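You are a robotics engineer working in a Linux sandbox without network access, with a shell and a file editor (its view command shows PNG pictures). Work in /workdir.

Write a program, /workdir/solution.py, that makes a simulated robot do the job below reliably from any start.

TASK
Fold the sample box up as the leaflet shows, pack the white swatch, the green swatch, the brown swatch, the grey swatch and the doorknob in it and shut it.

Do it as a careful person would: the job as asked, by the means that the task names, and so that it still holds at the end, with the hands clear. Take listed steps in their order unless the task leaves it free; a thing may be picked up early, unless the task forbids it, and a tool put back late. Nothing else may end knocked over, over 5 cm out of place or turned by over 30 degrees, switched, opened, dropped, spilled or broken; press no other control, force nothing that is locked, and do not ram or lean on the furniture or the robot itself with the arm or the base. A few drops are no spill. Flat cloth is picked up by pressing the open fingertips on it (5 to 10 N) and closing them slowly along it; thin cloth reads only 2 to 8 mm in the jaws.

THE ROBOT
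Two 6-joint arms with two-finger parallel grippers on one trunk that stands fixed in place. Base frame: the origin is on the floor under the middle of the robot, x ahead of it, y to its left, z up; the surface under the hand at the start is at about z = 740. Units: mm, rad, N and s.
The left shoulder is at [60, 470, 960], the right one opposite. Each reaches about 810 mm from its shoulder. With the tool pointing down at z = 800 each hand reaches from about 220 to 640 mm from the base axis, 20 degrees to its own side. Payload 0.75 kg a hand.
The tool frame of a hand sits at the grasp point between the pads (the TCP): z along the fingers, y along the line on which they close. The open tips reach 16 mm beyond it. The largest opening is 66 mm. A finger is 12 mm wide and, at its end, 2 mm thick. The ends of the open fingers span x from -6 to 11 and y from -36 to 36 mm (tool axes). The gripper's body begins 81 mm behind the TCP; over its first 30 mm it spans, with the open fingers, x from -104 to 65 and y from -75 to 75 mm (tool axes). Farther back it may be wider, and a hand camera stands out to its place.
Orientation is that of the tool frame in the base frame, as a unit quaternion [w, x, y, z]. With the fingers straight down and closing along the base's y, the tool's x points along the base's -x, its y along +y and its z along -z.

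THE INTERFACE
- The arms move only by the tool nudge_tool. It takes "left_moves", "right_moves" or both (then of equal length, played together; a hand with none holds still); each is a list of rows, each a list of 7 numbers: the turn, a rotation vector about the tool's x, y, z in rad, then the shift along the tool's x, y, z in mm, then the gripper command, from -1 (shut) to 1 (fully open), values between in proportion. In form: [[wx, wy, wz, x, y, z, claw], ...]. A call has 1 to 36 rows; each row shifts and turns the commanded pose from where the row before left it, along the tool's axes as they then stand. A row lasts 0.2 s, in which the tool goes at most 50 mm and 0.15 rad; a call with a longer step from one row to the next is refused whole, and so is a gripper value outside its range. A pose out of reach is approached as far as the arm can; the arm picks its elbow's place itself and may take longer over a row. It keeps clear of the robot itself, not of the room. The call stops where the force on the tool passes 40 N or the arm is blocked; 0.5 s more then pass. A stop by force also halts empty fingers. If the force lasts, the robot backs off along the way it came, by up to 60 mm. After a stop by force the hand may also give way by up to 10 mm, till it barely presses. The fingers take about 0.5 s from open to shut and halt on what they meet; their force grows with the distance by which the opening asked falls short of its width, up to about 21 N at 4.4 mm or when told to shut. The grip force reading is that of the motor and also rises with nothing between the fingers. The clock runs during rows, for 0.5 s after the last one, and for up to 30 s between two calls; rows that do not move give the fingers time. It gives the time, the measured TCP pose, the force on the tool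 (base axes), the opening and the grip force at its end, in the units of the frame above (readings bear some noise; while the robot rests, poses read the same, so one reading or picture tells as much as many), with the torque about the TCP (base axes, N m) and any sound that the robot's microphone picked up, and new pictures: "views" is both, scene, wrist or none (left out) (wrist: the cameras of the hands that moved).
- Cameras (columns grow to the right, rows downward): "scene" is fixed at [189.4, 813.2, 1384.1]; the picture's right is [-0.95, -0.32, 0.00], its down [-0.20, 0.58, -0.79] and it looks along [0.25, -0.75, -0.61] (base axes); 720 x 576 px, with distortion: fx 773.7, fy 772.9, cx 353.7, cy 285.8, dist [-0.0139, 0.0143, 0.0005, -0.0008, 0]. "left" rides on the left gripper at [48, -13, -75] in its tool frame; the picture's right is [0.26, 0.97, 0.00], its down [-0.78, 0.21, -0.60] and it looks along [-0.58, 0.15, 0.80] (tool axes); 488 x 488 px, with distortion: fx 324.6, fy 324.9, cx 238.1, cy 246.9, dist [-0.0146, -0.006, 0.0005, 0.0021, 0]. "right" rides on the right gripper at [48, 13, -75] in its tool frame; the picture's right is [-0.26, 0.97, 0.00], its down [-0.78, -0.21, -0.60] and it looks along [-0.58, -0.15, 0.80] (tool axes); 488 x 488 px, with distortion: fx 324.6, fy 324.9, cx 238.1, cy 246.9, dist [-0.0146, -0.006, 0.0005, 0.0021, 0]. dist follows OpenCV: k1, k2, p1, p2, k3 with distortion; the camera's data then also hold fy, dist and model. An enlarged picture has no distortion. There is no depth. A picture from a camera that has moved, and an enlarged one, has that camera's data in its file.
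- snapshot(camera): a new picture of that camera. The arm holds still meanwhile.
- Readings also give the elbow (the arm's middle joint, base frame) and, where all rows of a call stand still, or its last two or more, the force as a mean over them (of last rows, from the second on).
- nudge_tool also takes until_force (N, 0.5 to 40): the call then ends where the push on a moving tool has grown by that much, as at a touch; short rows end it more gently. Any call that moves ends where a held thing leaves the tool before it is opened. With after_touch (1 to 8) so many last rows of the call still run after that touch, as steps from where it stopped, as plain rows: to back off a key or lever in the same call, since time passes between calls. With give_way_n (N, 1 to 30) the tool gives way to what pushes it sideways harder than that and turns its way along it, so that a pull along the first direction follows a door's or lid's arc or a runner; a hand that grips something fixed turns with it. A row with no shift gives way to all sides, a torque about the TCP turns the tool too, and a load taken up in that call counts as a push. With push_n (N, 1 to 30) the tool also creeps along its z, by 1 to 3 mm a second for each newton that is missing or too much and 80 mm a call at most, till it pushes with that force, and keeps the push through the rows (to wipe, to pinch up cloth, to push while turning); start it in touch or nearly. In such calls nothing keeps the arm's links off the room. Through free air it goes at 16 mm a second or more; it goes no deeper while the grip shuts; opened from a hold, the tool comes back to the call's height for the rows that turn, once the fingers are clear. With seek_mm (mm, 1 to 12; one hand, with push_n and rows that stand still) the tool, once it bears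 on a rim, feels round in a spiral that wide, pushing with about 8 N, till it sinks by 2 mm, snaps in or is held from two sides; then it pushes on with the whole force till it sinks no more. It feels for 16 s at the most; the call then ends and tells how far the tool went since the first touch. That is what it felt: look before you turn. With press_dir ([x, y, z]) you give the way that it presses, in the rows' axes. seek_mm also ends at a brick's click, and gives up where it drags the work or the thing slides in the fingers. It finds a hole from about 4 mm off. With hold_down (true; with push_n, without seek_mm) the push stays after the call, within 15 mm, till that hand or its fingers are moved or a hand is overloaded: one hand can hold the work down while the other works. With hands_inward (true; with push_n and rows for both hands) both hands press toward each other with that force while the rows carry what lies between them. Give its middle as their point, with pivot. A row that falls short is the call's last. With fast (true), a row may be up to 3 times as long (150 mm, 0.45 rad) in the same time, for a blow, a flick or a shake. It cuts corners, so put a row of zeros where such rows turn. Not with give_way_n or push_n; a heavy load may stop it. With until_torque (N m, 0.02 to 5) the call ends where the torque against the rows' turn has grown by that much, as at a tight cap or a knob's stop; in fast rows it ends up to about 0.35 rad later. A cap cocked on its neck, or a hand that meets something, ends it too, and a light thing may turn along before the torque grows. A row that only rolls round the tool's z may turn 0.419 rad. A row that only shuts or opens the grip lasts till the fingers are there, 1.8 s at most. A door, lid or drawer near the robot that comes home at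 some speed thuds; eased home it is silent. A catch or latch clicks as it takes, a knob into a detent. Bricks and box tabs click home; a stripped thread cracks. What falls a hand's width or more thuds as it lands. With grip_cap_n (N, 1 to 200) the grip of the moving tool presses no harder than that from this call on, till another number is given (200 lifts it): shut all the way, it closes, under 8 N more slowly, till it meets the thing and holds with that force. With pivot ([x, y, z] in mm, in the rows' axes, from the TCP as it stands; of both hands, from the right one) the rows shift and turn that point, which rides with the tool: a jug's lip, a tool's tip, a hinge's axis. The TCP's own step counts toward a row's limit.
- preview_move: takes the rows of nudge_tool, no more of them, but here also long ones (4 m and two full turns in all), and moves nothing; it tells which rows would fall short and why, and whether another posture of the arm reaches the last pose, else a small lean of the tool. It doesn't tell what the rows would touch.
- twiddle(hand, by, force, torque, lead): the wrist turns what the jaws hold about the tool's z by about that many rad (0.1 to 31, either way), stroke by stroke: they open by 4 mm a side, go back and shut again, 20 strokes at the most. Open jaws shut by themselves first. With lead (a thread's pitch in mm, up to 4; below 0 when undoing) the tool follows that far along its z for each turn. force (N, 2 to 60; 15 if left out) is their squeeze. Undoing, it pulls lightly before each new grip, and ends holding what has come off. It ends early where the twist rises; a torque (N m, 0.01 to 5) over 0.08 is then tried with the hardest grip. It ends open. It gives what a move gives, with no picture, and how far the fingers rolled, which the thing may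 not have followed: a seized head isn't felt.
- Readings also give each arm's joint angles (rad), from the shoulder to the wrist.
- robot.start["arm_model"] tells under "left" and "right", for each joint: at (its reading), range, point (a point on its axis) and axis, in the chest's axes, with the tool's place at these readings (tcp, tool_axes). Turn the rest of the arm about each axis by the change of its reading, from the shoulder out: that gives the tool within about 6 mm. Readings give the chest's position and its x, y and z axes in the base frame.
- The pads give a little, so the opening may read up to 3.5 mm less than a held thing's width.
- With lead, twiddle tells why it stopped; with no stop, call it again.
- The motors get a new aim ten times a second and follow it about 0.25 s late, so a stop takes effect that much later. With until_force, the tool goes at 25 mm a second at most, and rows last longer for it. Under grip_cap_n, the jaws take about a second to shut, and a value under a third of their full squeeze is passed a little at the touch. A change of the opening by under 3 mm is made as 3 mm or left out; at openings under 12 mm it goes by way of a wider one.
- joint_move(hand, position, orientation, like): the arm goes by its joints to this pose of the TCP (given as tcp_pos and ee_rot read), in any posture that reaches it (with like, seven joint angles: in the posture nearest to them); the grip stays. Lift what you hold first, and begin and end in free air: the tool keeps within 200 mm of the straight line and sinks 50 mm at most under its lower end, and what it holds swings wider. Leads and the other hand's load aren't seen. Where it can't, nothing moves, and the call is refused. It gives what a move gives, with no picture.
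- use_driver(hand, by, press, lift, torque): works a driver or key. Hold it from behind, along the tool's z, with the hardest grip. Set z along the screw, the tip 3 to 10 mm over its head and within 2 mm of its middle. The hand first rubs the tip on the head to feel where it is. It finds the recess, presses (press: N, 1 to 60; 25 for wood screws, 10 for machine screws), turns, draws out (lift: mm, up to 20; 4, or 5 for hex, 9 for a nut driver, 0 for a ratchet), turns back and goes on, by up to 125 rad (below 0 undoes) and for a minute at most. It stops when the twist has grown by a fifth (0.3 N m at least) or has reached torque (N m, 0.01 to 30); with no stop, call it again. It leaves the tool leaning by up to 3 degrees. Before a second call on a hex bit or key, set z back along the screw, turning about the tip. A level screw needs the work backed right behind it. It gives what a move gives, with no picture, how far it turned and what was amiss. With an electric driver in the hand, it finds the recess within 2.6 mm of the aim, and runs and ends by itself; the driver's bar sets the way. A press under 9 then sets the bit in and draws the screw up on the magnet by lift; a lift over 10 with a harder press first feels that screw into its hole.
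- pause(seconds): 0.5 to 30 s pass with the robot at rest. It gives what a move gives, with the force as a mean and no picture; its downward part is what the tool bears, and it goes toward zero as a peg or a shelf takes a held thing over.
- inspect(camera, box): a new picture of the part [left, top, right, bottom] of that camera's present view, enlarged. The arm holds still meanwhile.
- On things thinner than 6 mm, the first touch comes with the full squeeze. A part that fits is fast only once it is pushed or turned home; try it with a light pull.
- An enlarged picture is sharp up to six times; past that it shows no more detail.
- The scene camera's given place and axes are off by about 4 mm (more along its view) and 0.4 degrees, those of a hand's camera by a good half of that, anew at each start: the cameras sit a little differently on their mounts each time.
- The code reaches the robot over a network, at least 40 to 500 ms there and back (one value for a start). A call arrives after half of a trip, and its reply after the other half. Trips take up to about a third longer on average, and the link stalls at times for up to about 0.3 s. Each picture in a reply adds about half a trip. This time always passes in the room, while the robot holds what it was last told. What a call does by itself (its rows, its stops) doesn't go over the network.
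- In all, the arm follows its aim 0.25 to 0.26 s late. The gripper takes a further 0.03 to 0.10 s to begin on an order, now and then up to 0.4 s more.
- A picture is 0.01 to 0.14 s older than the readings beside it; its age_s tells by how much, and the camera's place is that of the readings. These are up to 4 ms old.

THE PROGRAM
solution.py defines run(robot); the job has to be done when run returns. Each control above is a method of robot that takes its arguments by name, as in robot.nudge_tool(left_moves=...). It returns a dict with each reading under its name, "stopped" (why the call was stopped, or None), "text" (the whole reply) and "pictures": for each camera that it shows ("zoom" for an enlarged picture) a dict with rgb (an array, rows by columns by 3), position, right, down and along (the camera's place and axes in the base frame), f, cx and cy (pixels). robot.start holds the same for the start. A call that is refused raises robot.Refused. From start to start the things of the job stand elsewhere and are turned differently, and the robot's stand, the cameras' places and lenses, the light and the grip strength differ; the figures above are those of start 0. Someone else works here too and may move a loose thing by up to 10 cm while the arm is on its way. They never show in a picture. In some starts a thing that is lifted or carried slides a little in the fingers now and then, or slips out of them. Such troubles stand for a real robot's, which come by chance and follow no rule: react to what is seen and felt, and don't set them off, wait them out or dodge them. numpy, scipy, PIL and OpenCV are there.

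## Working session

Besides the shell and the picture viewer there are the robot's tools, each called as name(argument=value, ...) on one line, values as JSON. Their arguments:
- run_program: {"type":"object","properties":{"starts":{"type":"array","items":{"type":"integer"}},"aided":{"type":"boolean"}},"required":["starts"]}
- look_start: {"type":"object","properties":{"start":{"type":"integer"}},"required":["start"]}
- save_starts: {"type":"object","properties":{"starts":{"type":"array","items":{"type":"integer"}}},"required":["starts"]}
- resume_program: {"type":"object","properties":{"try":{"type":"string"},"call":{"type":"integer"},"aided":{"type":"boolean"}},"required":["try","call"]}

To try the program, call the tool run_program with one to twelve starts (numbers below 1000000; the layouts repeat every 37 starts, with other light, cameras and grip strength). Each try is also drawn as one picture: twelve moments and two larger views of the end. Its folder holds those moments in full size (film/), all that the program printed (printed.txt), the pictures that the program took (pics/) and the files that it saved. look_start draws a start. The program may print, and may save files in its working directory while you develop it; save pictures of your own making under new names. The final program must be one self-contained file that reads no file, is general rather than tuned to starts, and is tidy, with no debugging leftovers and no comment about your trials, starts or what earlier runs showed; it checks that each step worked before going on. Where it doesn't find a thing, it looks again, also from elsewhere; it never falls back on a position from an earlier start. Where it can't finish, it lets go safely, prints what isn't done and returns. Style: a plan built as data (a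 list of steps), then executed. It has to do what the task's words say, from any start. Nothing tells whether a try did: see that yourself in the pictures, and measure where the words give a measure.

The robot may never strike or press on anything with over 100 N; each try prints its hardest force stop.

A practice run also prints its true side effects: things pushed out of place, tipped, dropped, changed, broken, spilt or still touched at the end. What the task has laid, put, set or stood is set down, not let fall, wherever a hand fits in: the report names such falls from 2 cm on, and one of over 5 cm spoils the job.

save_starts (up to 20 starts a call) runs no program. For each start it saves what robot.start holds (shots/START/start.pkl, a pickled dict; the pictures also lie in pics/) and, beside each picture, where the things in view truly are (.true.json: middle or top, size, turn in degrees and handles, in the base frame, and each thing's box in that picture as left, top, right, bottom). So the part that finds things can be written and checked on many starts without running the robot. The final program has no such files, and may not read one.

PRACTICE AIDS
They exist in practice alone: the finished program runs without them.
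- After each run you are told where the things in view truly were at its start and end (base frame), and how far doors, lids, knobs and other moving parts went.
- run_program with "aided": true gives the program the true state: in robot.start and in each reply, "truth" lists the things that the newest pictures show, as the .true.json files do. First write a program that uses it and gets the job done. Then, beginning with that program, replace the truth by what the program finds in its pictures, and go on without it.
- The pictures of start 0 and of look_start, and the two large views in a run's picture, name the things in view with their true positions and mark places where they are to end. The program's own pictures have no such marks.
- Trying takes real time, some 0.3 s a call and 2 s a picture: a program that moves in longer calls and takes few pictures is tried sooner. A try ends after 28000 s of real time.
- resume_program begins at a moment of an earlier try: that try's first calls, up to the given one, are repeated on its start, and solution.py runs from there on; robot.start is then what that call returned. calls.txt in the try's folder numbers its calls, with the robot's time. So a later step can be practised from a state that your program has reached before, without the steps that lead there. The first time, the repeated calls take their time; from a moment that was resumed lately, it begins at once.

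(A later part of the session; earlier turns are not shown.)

```bash
cd /workdir; cat src/e_rig.py; cat t24.py
```

```text
# ---------------------------------------------------------------------------- moving about

FINGER_BALLS = np.array([(0, 2, 11, 5), (0, 6, -3, 8), (-1, 11, -20, 13), (-3, 15, -42, 19), (-4, 14, -62, 20)])
HAND_BALLS = np.array([(0, -55, -87, 22), (0, -20, -87, 22), (0, 20, -87, 22), (0, 55, -87, 22),
                       (0, 0, -120, 36), (0, 0, -160, 36), (0, 0, -200, 42), (30, 0, -100, 15),
                       (-60, 0, -115, 28), (-95, 0, -117, 28)])
LOAD = np.array([(0, 0, 8), (0, 25, 8), (0, -25, 8), (30, 0, 8), (-30, 0, 8)])
TABLE_TOP = np.array([(x, y, TABLE) for x, y in ((150, -800), (900, -800), (900, 800), (150, 800))])
PLATFORM_EDGE, PLATFORM_TOP, EASEL_FOOT, EASEL_HALF_WIDTH = 180, 833, 615, 345
PLATFORM = np.array([(x, y, PLATFORM_TOP) for x, y in ((-200, -620), (184, -620), (184, 620), (-200, 620))])
SIGHT_LEAN = 17.5 * DEG
BOX_VIEWS = [('left', (0, 60), 0), ('right', (0, -120), 0), ('left', (0, 0), 60), ('right', (0, -60), -60),
             ('left', (-60, 120), -60), ('right', (-60, -200), 60)]
DETOURS = [(0, np.inf), (30, np.inf), (70, np.inf), (30, 480), (70, 480), (130, np.inf), (130, 480)]
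HOME = {hand: pose(aim(DOWN, [-1, 0, 0]), [290, 0.8 * SHOULDER[hand][1], 980]) for hand in HANDS}


def hand_balls(tool, width, camera_side=0):
    """Rows of (x, y, z, radius): balls that fill a hand."""
    finger = FINGER_BALLS + [0, width / 2, 0, 0]
    balls = np.vstack([finger, finger * [1, -1, 1, 1], HAND_BALLS, [54, camera_side, -85, 16]])
    return np.c_[place(tool, balls[:, :3]), balls[:, 3]]


def body(arm, tool, q, width):
    """Balls that fill a hand and its arm."""
    shoulder, elbow, wrist = chain(arm.hand, q)[1][1:4]
    parts = np.array([0.2, 0.4, 0.6, 0.8, 1])[:, None]
    return np.vstack([hand_balls(tool, width, arm.mount[1, 3]),
                      np.c_[wrist + (elbow - wrist) * parts, [48, 48, 35, 35, 45]],
                      np.c_[elbow + (shoulder - elbow) * parts, [45] * 5]])


def gap(balls, others):
    if not len(others):
        return np.inf
    return (cdist(balls[:, :3], others[:, :3]) - balls[:, 3:] - others[:, 3]).min()


def room(balls, easel=EASEL_FOOT):
    """The least gap between some balls and the robot's platform, the table and the leaflet's easel."""
    x, y, z, radius = balls.T
    platform = np.hypot(np.maximum(x - PLATFORM_EDGE, 0), np.maximum(z - PLATFORM_TOP, 0)) - radius
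    leaflet = np.maximum(easel + 0.3 * (z - TABLE) - x, np.abs(y) - EASEL_HALF_WIDTH) - radius
    return min(platform.min(), leaflet.min(), (z - TABLE - radius + 8)[radius > 20].min())


def standing_card(box, skip=()):
    points = box.points(skip)
    points = points[points[:, 2] > TABLE + 10]
    return np.c_[points, np.full(len(points), CARD / 2)]


def as_way(item):
    return item if isinstance(item, Way) else Way(item)


Choice = namedtuple('Choice', 'cost hand option balls')


class Rig:
    """Moves the arms about the room and keeps the belief up to date."""

    def __init__(self, robot):
        self.robot, self.reply = robot, robot.start
        self.belief = Belief(robot.start)
        self.arms = self.belief.arms
        self.engaged, self.carrier, self.carried_from = set(), None, None
        self.guesses, self.clicks = [], 0

    @property
    def box(self):
        return self.belief.box()

    def take(self, reply):
        self.reply = reply
        self.clicks += sum(line.count('click') for line in reply['text'].splitlines() if line.startswith('heard'))
        for hand, arm in self.arms.items():
            arm.q = read_joints(reply, hand)

    def width(self, hand):
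        return self.reply[f'{hand}_width']

    def load(self, hand):
        return self.reply[f'{hand}_ft_force'][2]

    def body(self, hand):
        arm = self.arms[hand]
        return body(arm, arm.tool(), arm.q, self.width(hand))

    def wait(self, seconds):
        self.take(self.robot.pause(seconds=seconds))

    def send(self, hand, rows, **options):
        self.take(self.robot.nudge_tool(**{f'{hand}_moves': rows}, **options))

    def move(self, hand, *ways, step=30, hold=1, free=False, grip=200):
        """Takes a hand through waypoints. `free` says that it touches nothing at the end."""
        arm, idle = self.arms[hand], self.arms[OTHER[hand]]
        plan = arm.schedule([as_way(way) for way in ways], step)
        plan, done, before = plan + plan[-1:] * hold, 0, arm.q
        arm.set_off()
        while done < len(plan):
            rows, owners, idle_at = [], [], idle.q
            while done < len(plan) and len(rows) <= 31:
                rows += arm.rows_to(*plan[done])
                owners += [done] * (len(rows) - len(owners))
                done += 1
            self.send(hand, rows, grip_cap_n=grip)
            reason = self.reply['stopped']
            if reason:
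                row = re.search(r'row (\d+)', reason)
                done = owners[min(int(row.group(1)), len(owners)) - 1] if row else owners[-1]
                sag, friction = droop(hand, arm.q)
                play = np.abs(arm.play + friction)
                arm.stopped(np.clip(plan[max(done - 1, 0)][0], arm.q + sag - play, arm.q + sag + play), self.load(hand))
                arm.target, arm.force = arm.q, np.zeros(3)
                idle.stopped(idle_at + droop(idle.hand, idle_at)[0], self.load(idle.hand))
                self.send(idle.hand, idle.rows_to(idle.target, idle.width, idle.force))
                if 'left the tool' not in reason:
                    raise Trouble(f'the {hand} hand met something hard')
                if self.carrier == hand:
                    raise Trouble(f'something slipped out of the {hand} hand')
        if norm(arm.goal()[:3, 3] - arm.tool()[:3, 3]) > 20:
            raise Trouble(f'the {hand} hand did not get where it was sent')
        arm.learn(before, free)

    def press(self, hand, force):
        """Leans on what the hand touches, from where it is."""
        self.arms[hand].target = self.arms[hand].q
        self.move(hand, Way(force=DOWN * force, rows=3))

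    def land(self, hand, tool, force):
        self.move(hand, raised(tool, 14), free=True)
        self.move(hand, raised(tool, -1), step=4)
        self.press(hand, min(force, 10))
        if force > 10:
            self.press(hand, force)

    def leave(self, hand, height):
        """Takes the load off the hand where it is, and lifts it."""
        arm = self.arms[hand]
        arm.target, tool = arm.q, arm.tool()
        self.engaged.discard(hand)
        self.move(hand, Way(tool, rows=2), Way(raised(tool, 8), step=5), raised(tool, height))

    def rate(self, hand, path, width, clear_of, card, easel):
        """What a path costs in joint range and room, and the balls that it sweeps; None if it won't do."""
        arm, ways = self.arms[hand], [as_way(way) for way in path]
        joints = [arm.joints(way.tool) for way in ways]
        if any(q is None for q in joints):
            return None
        joints = np.array(joints)
        margin = min((joints - JOINT_MIN).min(), (JOINT_MAX - joints).min(),
                     joints[:, 4].min() - 0.15, (joints[:, 2].min() - 0.35) / 2) / DEG
        if margin < 1 or np.abs(np.diff(joints, axis=0)).max(initial=0) > 2:
            return None
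        balls = np.vstack([body(arm, way.tool, q, width if way.width is None else way.width)
                           for way, q in zip(ways, joints)])
        gaps = np.array([room(balls, easel), gap(balls, clear_of), gap(balls, card)])
        if (gaps < [-10, 5, -6]).any():
            return None
        return 0.6 * max(15 - margin, 0) + np.maximum([20, 40, 10] - gaps, 0) @ [1, 0.5, 2], balls

    def choose(self, hands, options, path, width=OPEN, clear_of=(), card=(), easel=EASEL_FOOT):
        """The hand and the option, of a dict of options and their costs, whose path is the easiest."""
        clear_of = np.vstack([np.reshape(clear_of, (-1, 4)), *map(self.body, self.engaged - set(hands))])
        best = None
        for option, cost in sorted(options.items(), key=lambda entry: entry[1]):
            if best and cost >= best.cost:
                break
            ways = path(*option)
            for hand in hands:
                rating = self.rate(hand, ways, width, clear_of, card, easel)
                if rating and (not best or cost + rating[0] < best.cost):
                    best = Choice(cost + rating[0], hand, option, rating[1])
        if not best:
            raise Trouble('there is no way to reach the place')
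        return best

    def route(self, hand, goal, rise, farthest):
        """Frames that lead to the goal by the joints, that far above its higher end and drawn in to an x."""
        arm, ends = self.arms[hand], []
        top = max(arm.goal()[2, 3], goal[2, 3]) + rise
        for end in (arm.goal(), goal):
            high = moved(end, [min(farthest - end[0, 3], 0), 0, top - end[2, 3]])
            ends.append(high if rise and arm.reaches(high) else end)
        first, last = (arm.joints(end) for end in ends)
        if first is None or last is None:
            return None
        frames, floor = [], min(end[2, 3] for end in ends)
        for part in np.linspace(0, 1, int(np.abs(last - first).max() / 0.2) + 3):
            frame = arm.tool(first + (last - first) * part)
            lifted = raised(frame, max(floor - frame[2, 3], 0))
            frames.append(lifted if arm.reaches(lifted) else frame)
        frames = frames + [goal] if rise else frames[1:]
        return frames if arm.follows([Way(frame) for frame in frames]) else None

    def routes(self, hand, goal):
        routes = list(filter(None, (self.route(hand, goal, *detour) for detour in DETOURS)))
        if not routes:
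            raise Trouble(f'the {hand} arm cannot reach that far')
        return routes

    def swept(self, hand, frames, width):
        """Balls that fill the room which an arm and its load pass through."""
        arm = self.arms[hand]
        balls = [body(arm, frame, arm.joints(frame), max(arm.width, width or 0)) for frame in frames]
        if self.carrier == hand:
            balls += [np.c_[place(frame, LOAD), [16] * len(LOAD)] for frame in frames]
        return np.vstack(balls)

    def steer(self, hand, routes, width=None):
        """Takes a hand along the freest of some routes."""
        card, other = standing_card(self.box), self.body(OTHER[hand])

        def gaps(frames):
            balls = self.swept(hand, frames, width)
            return np.array([room(balls), gap(balls, card), gap(balls, other)])

        wanted = np.minimum([15, 15, 30], gaps([self.arms[hand].goal(), routes[0][-1]]) - 3)
        lack = [max((wanted - gaps(frames)).max(), 0) for frames in routes]
        if min(lack) > 15:
            raise Trouble(f'the {hand} arm has no free way')
        self.move(hand, *[Way(frame, width) for frame in routes[np.argmin(lack)]], step=40, free=True)

    def travel(self, hand, goal, width=None):
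        """Takes a hand to a frame through free air, and the other one out of its way."""
        routes = self.routes(hand, goal)
        self.make_room(hand, self.swept(hand, routes[0], width))
        self.steer(hand, routes, width)

    def parked(self, hand):
        return norm(self.arms[hand].goal()[:3, 3] - HOME[hand][:3, 3]) < 30

    def park(self, hand):
        if not self.parked(hand):
            self.travel(hand, HOME[hand])

    def make_room(self, hand, balls):
        other = OTHER[hand]
        if other not in self.engaged and not self.parked(other) and gap(balls, self.body(other)) < 45:
            with suppress(Trouble):
                self.steer(other, self.routes(other, HOME[other]))

    def shot(self, name, reply=None):
        """A picture of a camera, new unless a reply is given, with all but the table top and its load blanked out."""
        reply = reply or self.robot.snapshot(camera=name)
        shot = Shot(name, reply['pictures'][name], self.arms[name].q if name in HANDS else None)
        to_camera, blank = inverse(self.belief.camera(shot)), np.ones(shot.redness.shape, 'u1')
        for slab, value in ((TABLE_TOP, 0), (PLATFORM, 1)):
            slab = clip_near(place(to_camera, slab))
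            if len(slab):
                cv2.fillConvexPoly(blank, shot.pixels(slab).astype('i4'), value)
        for hand, arm in self.arms.items():
            if hand == name:
                for side in (-1, 1):
                    corners = (FINGER + [0, self.width(hand) / 2, 0]) * [1, side, 1]
                    pixels = shot.pixels(place(to_camera @ arm.tool(), corners))
                    cv2.fillConvexPoly(blank, cv2.convexHull(pixels.astype('i4')), 1)
                continue
            for *centre, radius in self.body(hand):
                seen = place(to_camera, centre)
                if seen[2] > radius + 20:
                    size = int((radius + 6) * shot.focal[0] / seen[2])
                    cv2.circle(blank, shot.pixels(seen).astype(int).tolist(), size, 1, -1)
        margin = 11 if name == 'scene' or self.belief.gauged else 35
        shot.redness[cv2.dilate(blank, np.ones((margin, margin))) > 0] = np.nan
        return shot

    def view(self, hand, target, distance, roll=None, tilt=10):
        """Takes a picture in whose open part the target lies, from about that roll and tilt."""
        arm = self.arms[hand]
        heading = np.arctan2(*(target - SHOULDER[hand])[1::-1])

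        def path(lean, turn, length):
            line = rot_z(heading) @ rot_y(np.pi - lean * DEG)
            axes = line @ rot_z(turn * DEG) @ rot_y(SIGHT_LEAN)
            return [pose(axes, target - line[:, 2] * length - axes @ arm.mount[:3, 3])]

        roll = np.clip(arm.q[5] / DEG, -60, 60) if roll is None else roll
        options = {(tilt + lean, roll + turn, distance + more): abs(lean) / 8 + abs(turn) / 15 + abs(more) / 20
                   for lean in (-15, 0, 10, 20, 35) for turn in (-90, -45, 0, 45, 90) for more in (-40, 0, 60)}
        choice = self.choose([hand], options, path, card=standing_card(self.box))
        self.travel(hand, path(*choice.option)[0], OPEN)
        return self.shot(hand)

    def foresee(self, folds, spread=5, otherwise=()):
        """Notes the fold angles that a move should leave, and those that it may leave if it fails."""
        self.guesses = otherwise or [{name: self.box.folds[name] for name in folds}]
        for name, angle in folds.items():
            self.belief.expect(name, angle, spread)

    def look(self, hand):
        """Refines the box's place and folds from where the hand is; tells whether the picture fits."""
        self.belief.loosen(3, 1)
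        return self.belief.see(self.shot(hand), self.guesses)

    def find_box(self):
        """Looks for the box afresh, with the scene camera and from above."""
        belief, fitting = self.belief, 0
        for hand in HANDS:
            self.park(hand)
        belief.loosen(50, 12, 5)
        belief.see(self.shot('scene'), self.guesses, (130, 30))
        for hand, (u, v), roll in BOX_VIEWS:
            shot = self.view(hand, place(self.box.frame, [u, v, 30]), 320, roll)
            lost = belief.spread(belief.SPOT.start) > 20
            fitting += bool(belief.see(shot, self.guesses, (130, 30) if lost else (30, 8)))
            if fitting == 2:
                return
        raise Trouble('the box is not to be seen as it should be')

    def check(self, hand):
        """Looks at the box from where the hand is, and from farther off if that shows too little."""
        if self.look(hand):
            return
        for roll in (0, 60, -60):
            shot = self.view(hand, place(self.box.frame, [0, 0, 30]), 280, roll)
            self.belief.loosen(8, 2, 3)
            if self.belief.see(shot, self.guesses, (30, 8)):
                return
        raise Trouble('the box is not where it was')

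    def approach(self, hand, hover, width):
        """Takes a hand to hover(), a frame that depends on the box, and looks at the box from there."""
        before = self.box.spot
        self.travel(hand, hover(), width)
        if self.look(hand) is False:
            self.check(hand)
        if norm(self.box.spot[:2] - before[:2]) > 25:
            raise Trouble('the box has moved')
        if norm(hover()[:3, 3] - self.arms[hand].goal()[:3, 3]) > 6:
            self.travel(hand, hover(), width)

    def let_go(self):
        """Sets down what is carried, and takes both hands off whatever they touch."""
        if self.carrier and self.width(self.carrier) > 20:
            self.travel(self.carrier, raised(self.carried_from, 40))
            self.move(self.carrier, self.carried_from, step=8)
        self.carrier = None
        for hand in sorted(HANDS, key=lambda hand: self.arms[hand].width == 0):
            arm = self.arms[hand]
            if gap(self.body(hand), standing_card(self.box)) > 40 and arm.tool()[2, 3] > TABLE + 90:
                continue
            arm.target, tool = arm.q, arm.tool()
            width = self.width(hand)
            with suppress(Trouble):
                self.move(hand, Way(tool, min(width + 20, OPEN) if width > 1 else 0, rows=3))
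                self.move(hand, backed(tool, 60), step=15)
            with suppress(Trouble):
                self.move(hand, raised(arm.goal(), 60))
        self.engaged.clear()
import harness as H
from harness import *
def ends(job,hand,crease):
    w=job.width(hand); e=place(inverse(crease)@job.arms[hand].tool(),[(TIP_CENTRE,y,TIP) for y in (-w/2,w/2)]); return e[np.argsort(e[:,1])]
def trial(job,hand,name,stance,bias,grip,inward,squeeze,slow,end=13.5):
    spy=H.SPY[0]; c0=crease=job.box.crease(name); depth=stroke_depth(name,0)
    landing=raised(astride(crease,stance,-4.6,1j-depth,-OPEN/2),2.3)
    move0(job,hand,raised(landing,14)); job.land(hand,landing,22); zo=ends(job,hand,c0)[1,2]; za=ends(job,hand,c0)[0,2]
    rs=rock(job,hand,crease); zi=ends(job,hand,c0)[0,2]; zb=ends(job,hand,c0)[1,2]
    crease,true_depth=seated(job,hand,crease,stance,depth)
    tilt=rs*OPEN/(FLAPS[name].length+true_depth)*0+rs+2.6-(3/(FLAPS[name].length+true_depth)/DEG-2.6)+bias
    crease=crease@pose(rot_x(tilt*DEG),[0,-depth,1])@pose(at=[0,depth,-1])
    def at(roll,width): return astride(crease,stance,roll,-depth+1j,-width/2)
    away=max(unit((crease[:3,3]-SHOULDER[hand])*[1,1,0])@crease[:3,1],0); ways=[]
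    for angle,roll in stroke_rolls(name,true_depth,0,end):
        width=opening(name,angle,true_depth,roll)
        ways.append(Way(at(roll,width),width-squeeze,DOWN*(24+5*away)-crease[:3,1]*(inward+5*away),rows=slow))
    y0=ends(job,hand,c0)[0,1]; s0=spy.spot()
    move0(job,hand,replace(ways[0],force=DOWN*20,rows=2),step=3,hold=3,grip=grip); w0=job.width(hand); e=ends(job,hand,c0)
    move0(job,hand,*ways[1:],step=7,hold=2,grip=grip); a=spy.folds(False)[name]; w1=job.width(hand); e1=ends(job,hand,c0)
    OUT.append('b%+.1f g%d i%d s%d sl%d r*%.1f(%.1f %.1f) d%.0f: w0%+.1f zi%+.1f zo%+.1f yi%+.1f | w1%+.1f yi%+.1f box%+.0f a%.0f'%(bias,grip,inward,squeeze,slow,rs,za-zi,zb-zo,true_depth,w0-ways[0].width-squeeze,e[0,2]-zi,e[1,2]-zo,e[0,1]-y0,w1-ways[-1].width-squeeze,e1[0,1]-y0,(spy.spot()-s0)[:2]@c0[:2,1],a)); open('out.txt','w').write('\n'.join(OUT)+'\n')
    move0(job,hand,Way(at(roll,OPEN),OPEN,DOWN*10),Way(at(3,OPEN),OPEN,DOWN*10),step=8); job.leave(hand,20)
    job.belief.loosen(2,1); job.look(hand)
OUT=[]
def run(robot):
    spy=H.SPY[0]=Spy(robot); job=Job(spy); gauge(job)
    names=('near side',) if job.box.spot[0]>478 else ('near wing','tuck')
    for name in names:
        _,hand,stance,balls=choose_crease(job,name,20); OUT.append('%s %s %s'%(name,hand,stance))
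        if name=='near side': stance=(-72,-24,-1)
        job.make_room(hand,balls); job.approach(hand,lambda:crease_path(job,name,20,stance)[0],OPEN)
        for g in ((10,6,14,4),(7,3,8,1),(10,3,8,1)):
            for bias in (-.4,-1.6,-1,.2):
                try: trial(job,hand,name,stance,bias,*g)
                except Trouble as e:
                    OUT.append('%s %s'%(g,e)); job.let_go(); job.approach(hand,lambda:crease_path(job,name,20,stance)[0],OPEN)
```

```bash
cd /workdir; cat src/h_pack.py src/z_plan.py
```

```text
# ---------------------------------------------------------------------------- carrying the things

SEARCH_SPOTS = [(x, side * y) for x, y in ((300, 400), (390, 370), (480, 400), (560, 320), (250, 300), (450, 240),
                                            (330, 530), (500, 520), (650, 330), (330, 180), (580, 180))
                for side in (1, -1)]
TABLE_SPOTS = grid((220, -680), (640, 680), 10)
BLANK_AREA = np.array([(side * u, v, 0) for u, v in ((175, 160), (115, 215), (160, -315), (100, -372))
                       for side in (-1, 1)])
SLOTS = dict(zip(THINGS, [(46, 30, 0), (-46, 30, 0), (-52, -41, 90), (52, -41, 90), (0, -45, 0)]))
GRIP_WIDTHS = {name: (25, 36) if name == KNOB else (44, 54) for name in THINGS}


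def bulk(name, spot, fingers=False):
    """Balls that fill a thing, and if asked for also the room that fingers need beside it."""
    if name == KNOB:
        balls = [(0, 0, 9, KNOB_RADIUS + 18 * fingers)]
    else:
        balls = [(x, y, 9, 9) for x in (-30, -10, 10, 30) for y in (-17, 0, 17)]
        balls += [(0, y, 9, 14) for y in (-36, 36) if fingers]
    balls = np.array(balls, float)
    return np.c_[place(on_table(spot), balls[:, :3]), balls[:, 3]]


def grasp_at(spot, in_box, lean, roll=0, turn=0):
    """The tool's frame round a thing: leaning along it, and for want of reach rolled or turned a little."""
    axes = rot_z(turn * DEG) @ rot_y(lean * DEG) @ rot_x(roll * DEG) @ np.diag([-1, 1, -1])
    height = 3.5 + CARD * in_box + 5 * abs(np.sin(lean * DEG)) + OPEN / 2 * abs(np.sin(roll * DEG))
    return on_table(spot) @ tips(axes, [0, 0, height])


class Job(Rig):
    """The rig, with what is known of the things and of where the table is bare."""

    def __init__(self, robot):
        super().__init__(robot)
        self.things, self.lost_at = {}, []
        self.bare = np.zeros(len(TABLE_SPOTS), bool)

    def others(self, name, fingers=False):
        balls = [bulk(thing.name, thing.spot, fingers) for thing in self.things.values() if thing.name != name]
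        return np.vstack([np.zeros((0, 4)), *balls])

    def notice(self, shot):
        """Takes in what a picture shows of the table and of the things that are not yet located."""
        sighting = Sighting(self.belief, shot)
        self.bare |= sighting.under(sighting.cardness, TABLE_SPOTS, np.zeros((1, 3)))[:, 0] < -0.4
        found = sighting.things()
        if self.box.folds['front'] > 80:
            found.update(Sighting(self.belief, shot, True).things(self.box.spot[:2] - 90, self.box.spot[:2] + 90))
        for name, thing in found.items():
            known = self.things.get(name)
            alone = gap(bulk(name, thing.spot), self.others(name)) > -8
            if alone and (not known or thing.score > known.score and not known.in_box):
                self.things[name] = thing

    def view_table(self, x, y, distance):
        hand = 'left' if y > self.box.spot[1] else 'right'
        with suppress(Trouble):
            self.notice(self.view(hand, np.array([x, y, TABLE]), distance, 0))

    def locate(self, *names):
        """Looks for things: where they were lost, where the scene camera shows them, then all over."""
        def missing():
            return [name for name in names if name not in self.things]

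        while missing() and self.lost_at:
            self.view_table(*self.lost_at.pop(), 340)
        if missing():
            for hand in HANDS:
                self.park(hand)
            for name, hint in Sighting(self.belief, self.shot('scene')).things().items():
                if name in missing():
                    self.view_table(*hint.spot[:2], 300)
        for x, y in [self.box.spot[:2] + [0, side] for side in (40, -40) if self.box.folds['front'] > 80] + SEARCH_SPOTS:
            if missing():
                self.view_table(x, y, 360)
        if missing():
            raise Trouble(f'the {missing()[0]} is nowhere to be seen')

    def confirm(self, hand, name, spot, in_box):
        """Looks from where the hand is whether a thing lies at a spot."""
        thing = Sighting(self.belief, self.shot(hand), in_box).confirm(name, spot)
        if not thing:
            self.things.pop(name, None)
            self.lost_at = [spot[:2]]
            raise Trouble(f'the {name} is not where it was')
        self.things[name] = thing


def choose_carry(job, name, goals, into_box):
    """The hand, the grasp (turn of the thing's frame, lean, roll, turn) and the goal that are easiest."""
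    spot, plans = job.things[name].spot, []
    around = np.vstack([standing_card(job.box), job.others(name)])
    easel = max(EASEL_FOOT, spot[0] + 45)
    spins = np.arange(0, 360, 20) if name == KNOB else (0, 180)
    slants = [(0, 0)] if name == KNOB else itertools.product((0, 10, -10), (0, 15, -15))
    grasps = {(spin, roll, turn): 1.2 * abs(roll) + 0.5 * abs(turn) for roll, turn in slants for spin in spins}
    for hand, lean in itertools.product(HANDS, (0, 10, -10, 20, -20, 30, -30, 38, -38, 45, -45)):
        def pick(spin, roll, turn):
            tool = grasp_at(spot + [0, 0, spin * DEG], False, lean, roll, turn)
            return [backed(tool, 55), tool, raised(tool, 35)]

        def put(*goal):
            tool = grasp_at(goal, into_box, lean)
            return [raised(tool, 68 if into_box else 35), tool]

        if not plans or 0.15 * abs(lean) < min(plans)[0]:
            with suppress(Trouble):
                first = job.choose([hand], grasps, pick, OPEN, card=around, easel=easel)
                last = job.choose([hand], goals, put, GRIP_WIDTHS[name][1], card=around)
                spin, roll, turn = first.option
                plans.append((first.cost + last.cost + 0.15 * abs(lean), hand, (spin, lean, roll, turn), last.option))
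    if not plans:
        raise Trouble(f'there is no way to carry the {name}')
    return min(plans)[1:]


def carry(job, name, hand, grasp, goal, into_box):
    """Picks a thing up, carries it low and sets it down at a spot."""
    spin, lean, roll, turn = grasp
    least, most = GRIP_WIDTHS[name]

    def around():
        return grasp_at(job.things[name].spot + [0, 0, spin * DEG], False, lean, roll, turn)

    def still_held():
        if not least < job.width(hand) < most:
            raise Trouble(f'the {name} is not in the hand')

    job.travel(hand, backed(around(), 125 if job.arms[hand].reaches(backed(around(), 125)) else 55), OPEN)
    job.confirm(hand, name, job.things[name].spot, False)
    job.move(hand, backed(around(), 55), step=20, free=True)
    job.confirm(hand, name, job.things[name].spot, False)
    tool = around()
    job.lost_at = [job.things.pop(name).spot[:2]]
    job.move(hand, backed(tool, 28), tool, step=12, free=True)
    job.move(hand, Way(width=0, rows=3), hold=3)
    still_held()
    job.carrier, job.carried_from = hand, tool
    along, _, _ = twist(tool, job.arms[hand].tool())[3:]
    rise = job.arms[hand].tool()[2, 3] - tool[2, 3] + OPEN / 2 * abs(np.sin(roll * DEG))
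    down = raised(grasp_at(goal, into_box, lean) @ pose(at=[along, 0, 0]), rise + along * np.sin(lean * DEG))
    try:
        job.move(hand, raised(tool, 35), step=12)
        still_held()
        job.travel(hand, raised(down, 68 if into_box else 35))
        still_held()
        job.move(hand, raised(down, 10), step=12, free=True)
        job.move(hand, raised(down, -2), step=4)
        still_held()
    finally:
        job.lost_at.append(job.arms[hand].tool()[:2, 3])
    job.carrier, width = None, job.width(hand) + 9
    job.move(hand, Way(width=width, rows=3))
    job.move(hand, Way(raised(down, 25), step=10), raised(down, 70))
    above = backed(raised(down, 30), 95)
    job.travel(hand, above if job.arms[hand].reaches(above) else raised(down, 70), OPEN)
    job.confirm(hand, name, np.array(goal), into_box)
    job.lost_at = []


def work_area(job):
    """The outline of the part of the table that the blank and the hands sweep while it is folded."""
    points = [place(job.box.frame, BLANK_AREA)]
    for station, low_hands in STATIONS.items():
        points.append(place(on_table(np.multiply(station, [1, 1, DEG])), [*BLANK_AREA, *low_hands]))
    return cv2.convexHull(np.vstack(points)[:, :2].astype('f4'))[:, 0]


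def apart_from(area, name, spot):
    return -max(inside(area, ball[:2]) + ball[3] for ball in bulk(name, spot))


def parking_spots(job, name):
    """Spots on the bare table beside the work area, with what each costs."""
    area, others, side = work_area(job), job.others(name, True), np.sign(job.things[name].spot[1])
    bare, spots = job.bare | (cdist(TABLE_SPOTS, others[:, :3] * [1, 1, 0]).min(1, initial=99) < 15), {}
    unsure = TABLE_SPOTS[~bare & (TABLE_SPOTS[:, 1] * side > 300)]
    for x, y, _ in grid((270, 340), (570, 620), 15):
        for yaw in (0,) if name == KNOB else np.arange(0, 180, 45) * DEG:
            spot = (x, side * y, yaw)
            if inside(area, spot[:2]) < -20 and apart_from(area, name, spot) > 14:
                free = gap(bulk(name, spot, True), others)
                if free > 0 and gap(bulk(name, spot), np.c_[unsure + [0, 0, TABLE + 9], 0 * unsure[:, 0]]) > 8:
                    for spin in np.arange(0, 360, 45 if name == KNOB else 180) * DEG:
                        spots[x, side * y, yaw + spin] = 0.02 * abs(x - 400) + 0.03 * y + 0.2 * max(25 - free, 0)
    return dict(sorted(spots.items(), key=lambda entry: entry[1])[:300])


def set_aside(job, name):
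    """Carries a thing to a free spot beside the work area."""
    side = np.sign(job.things[name].spot[1])
    for x in (330, 430, 530, None):
        spots = parking_spots(job, name)
        if len(spots) > 100 or x is None:
            break
        job.view_table(x, side * 470, 380)
    carry(job, name, *choose_carry(job, name, spots, False), False)


def make_way(job, name):
    job.locate(*THINGS)
    if apart_from(work_area(job), name, job.things[name].spot) < 6:
        set_aside(job, name)


def places_in_box(job, name):
    """Free spots on the box's floor, with what each costs; the thing's own slot costs least."""
    box, others, spots = job.box, job.others(name), {}
    spare = [(u, v, yaw) for u, v, _ in grid((-78, -60), (78, 60), 12) for yaw in (0, 90)]
    for u, v, yaw in [SLOTS[name]] + spare:
        spot = np.r_[place(box.frame, [u, v, 0])[:2], box.spot[2] + yaw * DEG]
        reach = np.abs(place(inverse(box.frame), bulk(name, spot)[:, :3]) + [0, 2, 0])[:, :2].max(0)
        if (reach + (KNOB_RADIUS if name == KNOB else 9) < [100, 81]).all() and gap(bulk(name, spot), others) > 2:
            for spin in np.arange(0, 360, 30 if name == KNOB else 180) * DEG:
                spots[(*spot[:2], spot[2] + spin)] = 0 if (u, v, yaw) == SLOTS[name] else 40
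    return spots


def pack(job, name):
    """Lays a thing on the box's floor, by way of a nearer spot if one grasp cannot do it."""
    job.locate(name)
    if job.things[name].in_box:
        return
    try:
        plan = choose_carry(job, name, places_in_box(job, name), True)
    except Trouble:
        set_aside(job, name)
        plan = choose_carry(job, name, places_in_box(job, name), True)
    carry(job, name, *plan, True)
    job.check(plan[0])


# ---------------------------------------------------------------------------- getting ready

GAUGING_VIEWS = [((0, 60), 330, 0, 10), ((-100, 90), 230, -90, 0), ((100, 90), 250, 90, 25),
                 ((-30, 130), 200, 0, 25)]


def gauge(job):
    """Finds the blank, and from pictures of it how far the arms and the cameras are off."""
    belief, shots = job.belief, []

    def take_in(shot):
        if all(shot.name != earlier.name for earlier in shots):
            belief.balance(shot)
        lost = belief.spread(belief.SPOT.start) > 20
        belief.see(shot, search=(160, 50) if lost else (50, 12))
        shots.append(shot)

    belief.forget()
    take_in(job.shot('scene'))
    for hand in HANDS:
        for (u, v), distance, roll, tilt in GAUGING_VIEWS:
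            u, v, roll = (u, v, roll) if hand == 'left' else (u, -110 - v, -roll)
            take_in(job.view(hand, place(job.box.frame, [u, v, 0]), distance, roll, tilt))
        job.park(hand)
    belief.forget()
    for hand in HANDS:
        belief.see_fingertips(hand, [shot for shot in shots if shot.name == hand])
    fitting = [shot.name for shot in shots if belief.see(shot)]
    if any(fitting.count(hand) < len(GAUGING_VIEWS) - 1 for hand in HANDS):
        raise Trouble('the pictures of the blank do not agree')
    belief.gauged = True


# ---------------------------------------------------------------------------- the plan

# Stations (x, y, yaw in degrees) to which the box is slid, so that each fold is within easy reach,
# and the points beyond the blank, in the box's frame, where a hand comes close to the table there.
AT_NEAR_SIDE, AT_FAR_SIDE, AT_BACK, AT_FRONT = (420, 80, 0), (399, 125, 15), (400, -13, 0), (390, 55, 0)
AT_NEAR_WING, AT_FAR_WING = (437, 40, 0), (405, 40, 0)
STATIONS = {AT_NEAR_SIDE: [], AT_FAR_SIDE: [], AT_BACK: [(-100, -420, 0)], AT_FRONT: [(-90, 290, 0), (90, 290, 0)],
            AT_NEAR_WING: [], AT_FAR_WING: []}
ON_LID, ON_FRONT = [(0, -200), (0, -240), (-40, -200)], [(0, 170), (0, 115), (-40, 170)]
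ATTEMPTS = 5

Step = namedtuple('Step', 'title action arguments station done needs', defaults=((), None, None, None))


def side_step(name, station, angle):
    return Step(f'raise the {name} wall', crease_flap, (name, angle), station, creased)


PLAN = [
    Step('find the blank and gauge the arms', gauge),
    *[Step(f'see that the {name} is out of the way', make_way, (name,)) for name in THINGS],
    Step('raise the first side wall', first_side),
    side_step('near side', AT_NEAR_SIDE, 74),
    side_step('far side', AT_FAR_SIDE, 74),
    Step('turn in the far front ear', turn_ear, ('far front ear', 'left', 132, ON_LID), AT_FAR_SIDE,
         needs=side_step('far side', AT_FAR_SIDE, 64)),
    Step('turn in the near front ear', turn_ear, ('near front ear', 'left', 132, ON_LID), AT_FAR_SIDE,
         needs=side_step('near side', AT_NEAR_SIDE, 64)),
    Step('turn in the far back ear', turn_ear, ('far back ear', 'right', 155, ON_FRONT), AT_BACK),
    Step('turn in the near back ear', turn_ear, ('near back ear', 'right', 155, ON_FRONT), AT_BACK),
    Step('prise up the inner wall', prise_top, ('left',), AT_BACK),
    Step('crease the top of the front wall', crease_flap, ('top', 54), AT_FRONT, creased),
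    Step('raise the front wall and lock it over the ears', lock_front, ('left',), AT_FRONT, front_locked),
    Step('fold in the far wing', crease_flap, ('far wing', 92), AT_FAR_WING, creased),
    Step('fold in the near wing', crease_flap, ('near wing', 92), AT_NEAR_WING, creased),
    Step('fold in the tuck flap', crease_flap, ('tuck', 59), AT_NEAR_WING, creased),
    Step('raise the back wall and the lid', raise_back, ('right',), AT_BACK, back_raised),
    *[Step(f'pack the {name}', pack, (name,), AT_BACK) for name in THINGS],
    Step('shut the lid', shut_lid, ('right',), AT_BACK, lid_shut),
]


def carry_out(job, step):
    """Does a step, and tells whether it worked; after trouble it lets go, looks again and repeats it."""
    for attempt in range(ATTEMPTS):
        try:
            if attempt and job.belief.gauged:
                job.find_box()
            if step.done and step.done(job, *step.arguments):
                return True
            if attempt and step.needs and not carry_out(job, step.needs):
                return False
            if step.station:
                bring_box(job, step.station)
            step.action(job, *step.arguments)
            return True
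        except (Trouble, ValueError, job.robot.Refused) as trouble:
            print(f'Trying to {step.title}: {trouble}.')
            with suppress(Trouble, job.robot.Refused):
                job.let_go()
    return False


def run(robot):
    job = Job(robot)
    left_over = list(itertools.dropwhile(lambda step: carry_out(job, step), PLAN))
    for hand in HANDS:
        with suppress(Trouble, robot.Refused):
            job.park(hand)
    if left_over:
        print('Not done:', '; '.join(step.title for step in left_over))
    else:
        print('The box is folded, packed and shut.')
```

```bash
cd /workdir; cat src/g_lid.py; cat src/c_arm.py
```

```text
# ---------------------------------------------------------------------------- the lid

SHUT = {'back': 89.5, 'lid': 89.5, 'tuck': 88, 'near wing': 92, 'far wing': 92}


def on_outside(name, folds, distance, off=CARD / 2):
    """The point v + iz of a flap's outer face, this far from its crease, in the box's frame."""
    box = Box(np.zeros(3), folds)
    return complex(*place(inverse(box.frame) @ box.flap(name), [0, distance, -off])[1:])


def in_profile(job, point, pointing, facing):
    """Tips at v + iz, the fingers at an angle from straight down towards +v, closing along u."""
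    z = np.array([0, np.sin(pointing * DEG), -np.cos(pointing * DEG)])
    return job.box.frame @ tips(aim(z, np.cross([facing, 0, 0], z)), [0, point.real, point.imag])


def spanning(job, rear_tip, front_tip, facing, force=0j, slack=0):
    """A waypoint with the two tips at these points v + iz."""
    across, middle, frame = front_tip - rear_tip, (front_tip + rear_tip) / 2, job.box.frame
    axes = aim([0, across.imag, -across.real], [facing, 0, 0])
    return Way(frame @ tips(axes, [0, middle.real, middle.imag]), abs(across) + slack,
               frame[:3, :3] @ [0, force.real, force.imag])


def hold_front(job, hand):
    """Keeps the box down by the top of its front wall, where the lid has room to come over."""
    def path(facing):
        tool = in_profile(job, 88 + 57.5j, -45, facing)
        return [raised(tool, 50), tool]

    option = job.choose([hand], FACING_OPTIONS, path, 0).option
    job.approach(hand, lambda: path(*option)[0], 0)
    job.land(hand, path(*option)[1], 18)
    job.engaged.add(hand)


def raise_back(job, hand):
    """Swings the back wall and the lid up by a wing, so that they stay off the table."""
    name = 'near wing'

    def path(facing, slant):
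        frames = []
        for angle in np.linspace(job.box.folds['back'], 92, 9):
            box = job.box.folded({'back': angle, name: min(job.box.folds[name], 97)})
            wing, lean = box.flap(name), (slant + 0.12 * angle) * DEG
            z = -wing[:3, 1] * np.cos(lean) + wing[:3, 0] * np.sin(lean)
            frames.append(tips(aim(z, np.cross(wing[:3, 2], z) * facing), place(wing, [-235, 24, 0])))
        return [backed(frames[0], 50), *frames]

    options = {(facing, slant): 0.1 * (45 - slant) for facing in FACINGS for slant in (35, 40, 45)}
    hold_front(job, OTHER[hand])
    option = job.choose([hand], options, path, 20).option
    job.approach(hand, lambda: path(*option)[0], 26)
    _, *frames = path(*option)
    pinch(job, hand, frames[0])
    job.foresee({'back': 33, 'lid': 0}, 5)
    job.move(hand, *frames[1:], step=14)
    job.wait(5)
    job.move(hand, *frames[-2:-6:-1], Way(width=26, rows=3), Way(backed(frames[-5], 70), step=25), step=14)
    job.leave(OTHER[hand], 70)
    job.check(hand)
    if not back_raised(job, hand):
        raise Trouble('the back wall has not stayed up')


def back_raised(job, _):
    return job.box.folds['back'] > 20


def push_path(job, facing):
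    """Shut fingertips stand the back wall up and bring the lid most of the way over."""
    start = job.box.folds['back'], job.box.folds['lid']
    keys = [(*start, 140, 75, 25), (*start, 140, 75, 3), (55, 0, 140, 75, 3), (72, 0, 110, 75, 3),
            (90, 0, 100, 70, 3), (90, 15, 100, 65, 3), (90, 30, 100, 60, 3), (90, 46, 100, 52, 3),
            (90, 64, 100, 48, 3)]
    keys = keys[:2] + [(max(back, start[0]), max(lid, start[1]), *rest) for back, lid, *rest in keys[2:]]
    frames = [in_profile(job, on_outside('lid', {'back': back, 'lid': lid}, distance, off), pointing, facing)
              for back, lid, distance, pointing, off in keys]
    behind = moved(frames[0], job.box.frame[:3, 1] * -80)
    return [raised(behind, 120), behind, *frames]


def tuck_path(job, facing):
    """The jaws span the lid's edge, bend the tuck flap under and lead it in behind the front wall."""
    def astride_edge(lid, tuck, reach, force=0j, slack=0):
        folds = {'back': 90, 'lid': lid, 'tuck': tuck}
        return spanning(job, on_outside('lid', folds, 145), on_outside('tuck', folds, reach), facing, force, slack)

    def on_lid(lid, slope):
        rear_tip = on_outside('lid', {'back': 90, 'lid': lid}, 152)
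        return spanning(job, rear_tip, rear_tip + 34 * turned(-slope), facing, -4j)

    tuck = job.box.folds['tuck']
    above = astride_edge(np.clip(job.box.folds['lid'], 55, 66), tuck, 30, slack=15)
    return [replace(above, tool=backed(above.tool, 50)), astride_edge(66, tuck, 30),
            astride_edge(67, 88, 30, -3 - 1j), astride_edge(69, 106, 30, -6 - 1j),
            astride_edge(75, 106, 27, -5 - 3j), astride_edge(81, 101, 20, -5 - 4j), on_lid(84, 15), on_lid(90, 2)]


def shut_lid(job, pusher):
    """Brings the lid over with its wings inside the walls, and tucks its flap in."""
    hand, before = OTHER[pusher], dict(job.box.folds)
    hold_front(job, hand)
    job.engaged.discard(hand)
    facing = job.choose([pusher], FACING_OPTIONS, lambda facing: push_path(job, facing), 0).option[0]
    job.engaged.add(hand)
    job.approach(pusher, lambda: push_path(job, facing)[0], 0)
    _, *frames = push_path(job, facing)
    job.move(pusher, *frames[:2], free=True)
    job.engaged.add(pusher)
    ajar = [{'back': 49, 'lid': 22, 'tuck': before['tuck']}]
    job.foresee({'back': 90, 'lid': 61, 'near wing': 92, 'far wing': 94}, 2.5, ajar)
    job.move(pusher, *frames[2:], step=12)
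    job.leave(hand, 8)
    job.move(hand, backed(job.arms[hand].goal(), 70))
    job.belief.loosen(5, 1)
    option = job.choose([hand], FACING_OPTIONS, lambda facing: tuck_path(job, facing), 40).option
    job.move(hand, raised(job.arms[hand].goal(), 70))
    job.approach(hand, lambda: tuck_path(job, *option)[0].tool, tuck_path(job, *option)[0].width)
    _, first, *ways = tuck_path(job, *option)
    job.move(hand, first, step=8)
    job.engaged.add(hand)
    stop, rearward = in_profile(job, -95 + 42j, 53, facing), -job.box.frame[:3, 1]
    job.move(pusher, backed(job.arms[pusher].goal(), 50), raised(moved(stop, 60 * rearward), 60),
             moved(stop, 25 * rearward), Way(stop, step=6), step=20)
    job.move(hand, *ways, step=6)
    job.press(hand, 10)
    job.foresee(SHUT, 2, [*ajar, {'lid': 74}])
    job.move(pusher, backed(stop, 70))
    job.wait(6)
    job.leave(hand, 80)
    job.engaged.clear()
    job.wait(5)
    job.find_box()
    if not lid_shut(job, pusher):
        raise Trouble('the lid is not shut')


def lid_shut(job, _):
    return min(job.box.folds['back'], job.box.folds['lid']) > 84

# ---------------------------------------------------------------------------- the arms

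SHOULDER = {'left': np.array([60.0, 470, 960]), 'right': np.array([60.0, -470, 960])}
JOINT_SIGN = {'left': np.array([-1, 1, 1, -1, 1, -1.0]), 'right': np.ones(6)}
JOINT_MIN = np.array([-3.054, -1.815, 0.035, -3.054, -1.8326, -3.054])
JOINT_MAX = np.array([3.054, 1.2217, 3.1067, 3.054, 2.199, 3.054])
JOINT_STIFFNESS = np.array([110e3, 280e3, 300e3, 80e3, 80e3, 20e3])
UPPER_ARM, FOREARM, HAND_LENGTH, ELBOW_BEND = 305.86, 300.0, 199.74, 0.196
TIP, TIP_CENTRE = 15.5, 3.7
OPEN = 66.0
FINGER = np.array([(-31, 6, -53), (-3, 0, TIP), (9, 0, TIP), (23, 6, -52), (25, 28, -62),
                   (20, 23, -35), (9, 3, TIP), (-3, 3, TIP), (-24, 23, -35), (-31, 28, -62)])
FINGERTIP = np.array([(-5.1, 0.6, 0.5), (-1.3, -0.2, 16), (8.8, -0.1, 16), (13.2, 5.5, -1)])


def chain(hand, q):
    """The tool's frame, and a point and the axis of each joint."""
    base = rot_z(q[0])
    shoulder = SHOULDER[hand]
    elbow = shoulder + base @ rot_y(q[1] + ELBOW_BEND)[:, 2] * UPPER_ARM
    fore = base @ rot_y(q[1] + q[2])
    wrist = elbow + fore[:, 2] * FOREARM
    rolled = fore @ rot_z(q[3])
    axes = rolled @ rot_y(q[4]) @ rot_z(q[5])
    return (pose(axes, wrist + axes[:, 2] * HAND_LENGTH),
            np.array([shoulder, shoulder, elbow, wrist, wrist, wrist]),
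            np.array([base[:, 2], base[:, 1], base[:, 1], fore[:, 2], rolled[:, 1], axes[:, 2]]))


def forward(hand, q):
    return chain(hand, q)[0]


def jacobian(hand, q):
    tool, points, axes = chain(hand, q)
    return np.vstack([np.cross(axes, tool[:3, 3] - points).T, axes.T])


def solve_joints(hand, tool):
    """The joint angles, elbow up and wrist bent down, that give a tool frame; None if out of reach."""
    wrist = tool[:3, 3] - tool[:3, 2] * HAND_LENGTH - SHOULDER[hand]
    span = norm(wrist)
    if span > UPPER_ARM + FOREARM - 0.5:
        return None
    heading, slope = np.arctan2(wrist[1], wrist[0]), np.arctan2(norm(wrist[:2]), wrist[2])
    upper = slope - np.arccos((UPPER_ARM ** 2 + span ** 2 - FOREARM ** 2) / (2 * UPPER_ARM * span))
    fore = slope + np.arccos((FOREARM ** 2 + span ** 2 - UPPER_ARM ** 2) / (2 * FOREARM * span))
    rest = (rot_z(heading) @ rot_y(fore)).T @ tool[:3, :3]
    return np.array([heading, upper - ELBOW_BEND, fore - upper + ELBOW_BEND,
                     np.arctan2(rest[1, 2], rest[0, 2]), np.arccos(np.clip(rest[2, 2], -1, 1)),
                     np.arctan2(rest[2, 1], -rest[2, 0])])


def droop(hand, q):
    """How far each joint hangs under the arm's weight, and the friction that this load adds."""
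    tool, points, axes = chain(hand, q)
    upper, fore = unit(points[2] - points[1]), unit(points[3] - points[2])
    upper_x, fore_x = np.cross(axes[1], upper), np.cross(axes[4], fore)
    x, z = tool[:3, 0], tool[:3, 2]
    levers = np.array([
        0 * z, -1.155 * upper - 0.294 * upper_x - 0.413 * fore - 0.076 * fore_x - 0.2 * z - 0.037 * x,
        -0.255 * fore + 0.216 * fore_x - 0.071 * z + 0.196 * x, -0.424 * z + 0.06 * x,
        -0.084 * z - 0.039 * x, -0.257 * x])
    friction = 1.188 * (np.cross(0.5 * upper + 0.3 * fore, axes[1])[2] - 0.6)
    return np.cross(levers, axes)[:, 2] * DEG, np.array([0, friction, 0, 0, 0, 0]) * DEG


def read_tool(reply, hand):
    w, x, y, z = reply[f'{hand}_ee_rot']
    return pose(Rotation.from_quat([x, y, z, w]).as_matrix(), reply[f'{hand}_tcp_pos'])


def read_joints(reply, hand):
    """The joint readings, refined by the more finely read tool pose."""
    q = np.delete(np.array(reply[f'{hand}_joint angles']), 2) * JOINT_SIGN[hand]
    read, model = read_tool(reply, hand), forward(hand, q)
    miss = np.r_[read[:3, 3] - model[:3, 3], rotvec(read[:3, :3] @ model[:3, :3].T)]
    weight = np.array([0.015] * 3 + [1] * 3)
    system = np.vstack([jacobian(hand, q) * weight[:, None], np.eye(6)])
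    return q + np.linalg.lstsq(system, np.r_[miss * weight, np.zeros(6)], rcond=None)[0]


def camera_frame(picture):
    return pose(np.column_stack([picture[k] for k in ('right', 'down', 'along')]), picture['position'])


@dataclass
class Way:
    """A waypoint: the tool's true frame, the opening, and the force that the hand leans with.

    A frame or an opening of None stays as it is. It takes steps of at most `step`, `rows` at least.
    """
    tool: np.ndarray = None
    width: float = None
    force: np.ndarray = (0, 0, 0)
    step: float = None
    rows: int = 1


class Arm:
    """One soft arm: turns true tool frames into rows, allowing for its errors, droop and friction.

    `error` holds the joints' offsets and gains, the shift of the base, and the turn and shift of
    the camera on its mount. Pictures refine it; `learn` refines the friction from the readings.
    """
    SPREAD = np.r_[np.array([2, 1.2, 1.2, 4, 2, 4]) * DEG, [0.004] * 6, [1.0] * 3,
                   [0.2 * DEG] * 3, [1.7, 1.7, 3.0]]
    BIAS_SPREAD = np.array([0.09, 0.09, 0.14, 0.18, 0.16, 0.2]) * DEG
    PIVOT = np.array([380, 0, 850.0])

    def __init__(self, hand, reply, error):
        self.hand, self.error = hand, error
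        self.middle = np.array([0.9 * JOINT_SIGN[hand][0], 0.4, 1.6, 0, 1.1, 0])
        self.mount = inverse(read_tool(reply, hand)) @ camera_frame(reply['pictures'][hand])
        self.q = read_joints(reply, hand)
        self.target, self.leaning, self.sent = self.q.copy(), self.q.copy(), self.q.copy()
        self.command = forward(hand, self.q + droop(hand, self.q)[0])
        self.width, self.force = OPEN, np.zeros(3)
        self.play = np.array([0.29, 0.79, 0.46, 0.14, 0.11, 0.31]) * DEG
        self.lead, self.bias = np.zeros(6), np.zeros(6)
        play_spread = np.array([0.05, 0.08, 0.06, 0.04, 0.03, 0.06]) * DEG
        self.doubt = np.diag(np.r_[[3.0] * 3, [0.4 * DEG] * 3, play_spread, self.BIAS_SPREAD] ** 2)

    def tool(self, q=None, error=None):
        """The true tool frame at these joint readings."""
        q, error = self.q if q is None else q, self.error if error is None else error
        return moved(forward(self.hand, q + error[:6] + error[6:12] * (q - self.middle)), error[12:15])

    def camera(self, q, error):
        return self.tool(q, error) @ self.mount @ from_twist(error[15:])

    def goal(self):
        return self.tool(self.target)

    def joints(self, tool):
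        """The joint readings at which the tool truly has this frame; None if there are none."""
        q = solve_joints(self.hand, moved(tool, -self.error[12:15]))
        if q is None:
            return None
        q = (q - self.error[:6] + self.error[6:12] * self.middle) / (1 + self.error[6:12])
        return q if (q > JOINT_MIN + 0.01).all() and (q < JOINT_MAX - 0.01).all() else None

    def reaches(self, tool):
        return self.joints(tool) is not None

    def schedule(self, ways, step):
        """One (joints, opening, force) for each row on the way through the waypoints."""
        plan, last, q = [], Way(self.goal(), self.width, self.force), self.target
        for way in ways:
            way = replace(way, tool=last.tool if way.tool is None else way.tool,
                          width=last.width if way.width is None else way.width,
                          force=np.array(way.force, float))
            span, size = twist(last.tool, way.tool), way.step or step
            count = max(way.rows, norm(span[3:]) / size, norm(span[:3]) / min(0.115, size / 100))
            for part in np.linspace(0, 1, int(np.ceil(count)) + 1)[1:]:
                before, q = q, self.joints(last.tool @ from_twist(span * part))
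                if q is None or np.abs(q - before).max() > 1.2:
                    raise Trouble(f'the {self.hand} arm cannot follow its path')
                plan.append((q, last.width + (way.width - last.width) * part,
                             last.force + (way.force - last.force) * part))
            last = way
        return plan

    def follows(self, ways):
        with suppress(Trouble):
            return bool(self.schedule(ways, 40))
        return False

    def rows_to(self, q, width, force):
        """Rows that aim past the joints' droop and friction, and lean on the tips with the force."""
        self.target, self.width, self.force = q, width, force
        wrench = np.r_[force, np.cross(forward(self.hand, q)[:3, 2] * TIP, force)]
        q = q + jacobian(self.hand, q).T @ wrench / JOINT_STIFFNESS
        self.lead = np.clip(self.lead + (q - self.leaning) / (0.04 * DEG), -1, 1)
        self.leaning = q
        sag, friction = droop(self.hand, q)
        share = np.interp(norm(force), [5, 18], [1, 0.5])
        self.sent = q + sag + (self.play + friction) * self.lead * share + self.bias
        start, self.command = self.command, forward(self.hand, self.sent)
        span = twist(start, self.command)
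        count = int(max(norm(span[:3]) / 0.145, norm(span[3:]) / 48)) + 1
        stages = [start @ from_twist(span * part) for part in np.linspace(0, 1, count + 1)]
        claw = float(np.clip(2 * width / OPEN - 1, -1, 1))
        return [[*map(float, twist(a, b)), claw] for a, b in zip(stages, stages[1:])]

    def set_off(self):
        """Joints that rest short of their aim have to be led that way."""
        short = self.leaning - self.q
        self.lead = np.clip(self.lead + short * (np.abs(short) > 0.1 * DEG) / (0.04 * DEG), -1, 1)

    def stopped(self, commanded, load):
        """A stop has put the commanded pose about where the arm was; the load that it reads tells more."""
        self.command, self.leaning, self.lead = forward(self.hand, commanded), self.q.copy(), np.zeros(6)
        self.doubt[:6, :6] += np.diag([4.0] * 3 + [0.6 * DEG] * 3) ** 2
        by_joint = -0.78 * np.linalg.solve(jacobian(self.hand, self.q).T, np.diag(JOINT_STIFFNESS))[2:3]
        strain = commanded - self.q - droop(self.hand, self.q)[0] - self.bias
        self.correct(np.c_[-by_joint @ self.by_offset(), np.zeros((1, 12))], load - by_joint @ strain, 2.5)

    def by_offset(self):
        """How far the joints stay behind for an offset of the true command from the assumed one."""
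        offset, weight = np.eye(6), np.array([1, 1, 1, 200, 200, 200])[:, None]
        offset[:3, 3:] = np.cross(np.eye(3), self.command[:3, 3] - self.PIVOT).T
        return -np.linalg.pinv(jacobian(self.hand, self.q) * weight, 1e-2) @ (offset * weight)

    def correct(self, model, miss, noise):
        """Kalman step on the command's offset, the joints' play and a local bias."""
        gain = self.doubt @ model.T @ np.linalg.inv(model @ self.doubt @ model.T + np.eye(len(miss)) * noise ** 2)
        change = gain @ miss
        self.doubt = self.doubt - gain @ model @ self.doubt
        turn = rot(change[3:6])
        self.command = pose(turn, self.PIVOT + change[:3] - turn @ self.PIVOT) @ self.command
        self.play, self.bias = self.play + change[6:12], self.bias + change[12:]

    def learn(self, before, free):
        """Learns from where the joints have come to rest after a move through free air."""
        keep = np.exp(-norm(self.q - before) / 0.7)
        fade = np.r_[np.ones(12), [keep] * 6]
        drift = np.r_[np.array([0.3] * 3 + [0.04 * DEG] * 3) ** 2 * (1 - keep), np.zeros(6),
                      self.BIAS_SPREAD ** 2 * (1 - keep ** 2)]
        self.bias = self.bias * keep
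        self.doubt = self.doubt * np.outer(fade, fade) + np.diag(drift)
        slid = (np.abs(self.lead) > 0.99) & ((self.q - before) * self.lead > 0.25 * DEG)
        if free and slid.any():
            sag, friction = droop(self.hand, self.q)
            miss = self.sent - self.q - sag - (self.play + friction) * self.lead - self.bias
            self.correct(np.c_[self.by_offset(), np.diag(self.lead), np.eye(6)][slid], miss[slid], 0.08 * DEG)
```

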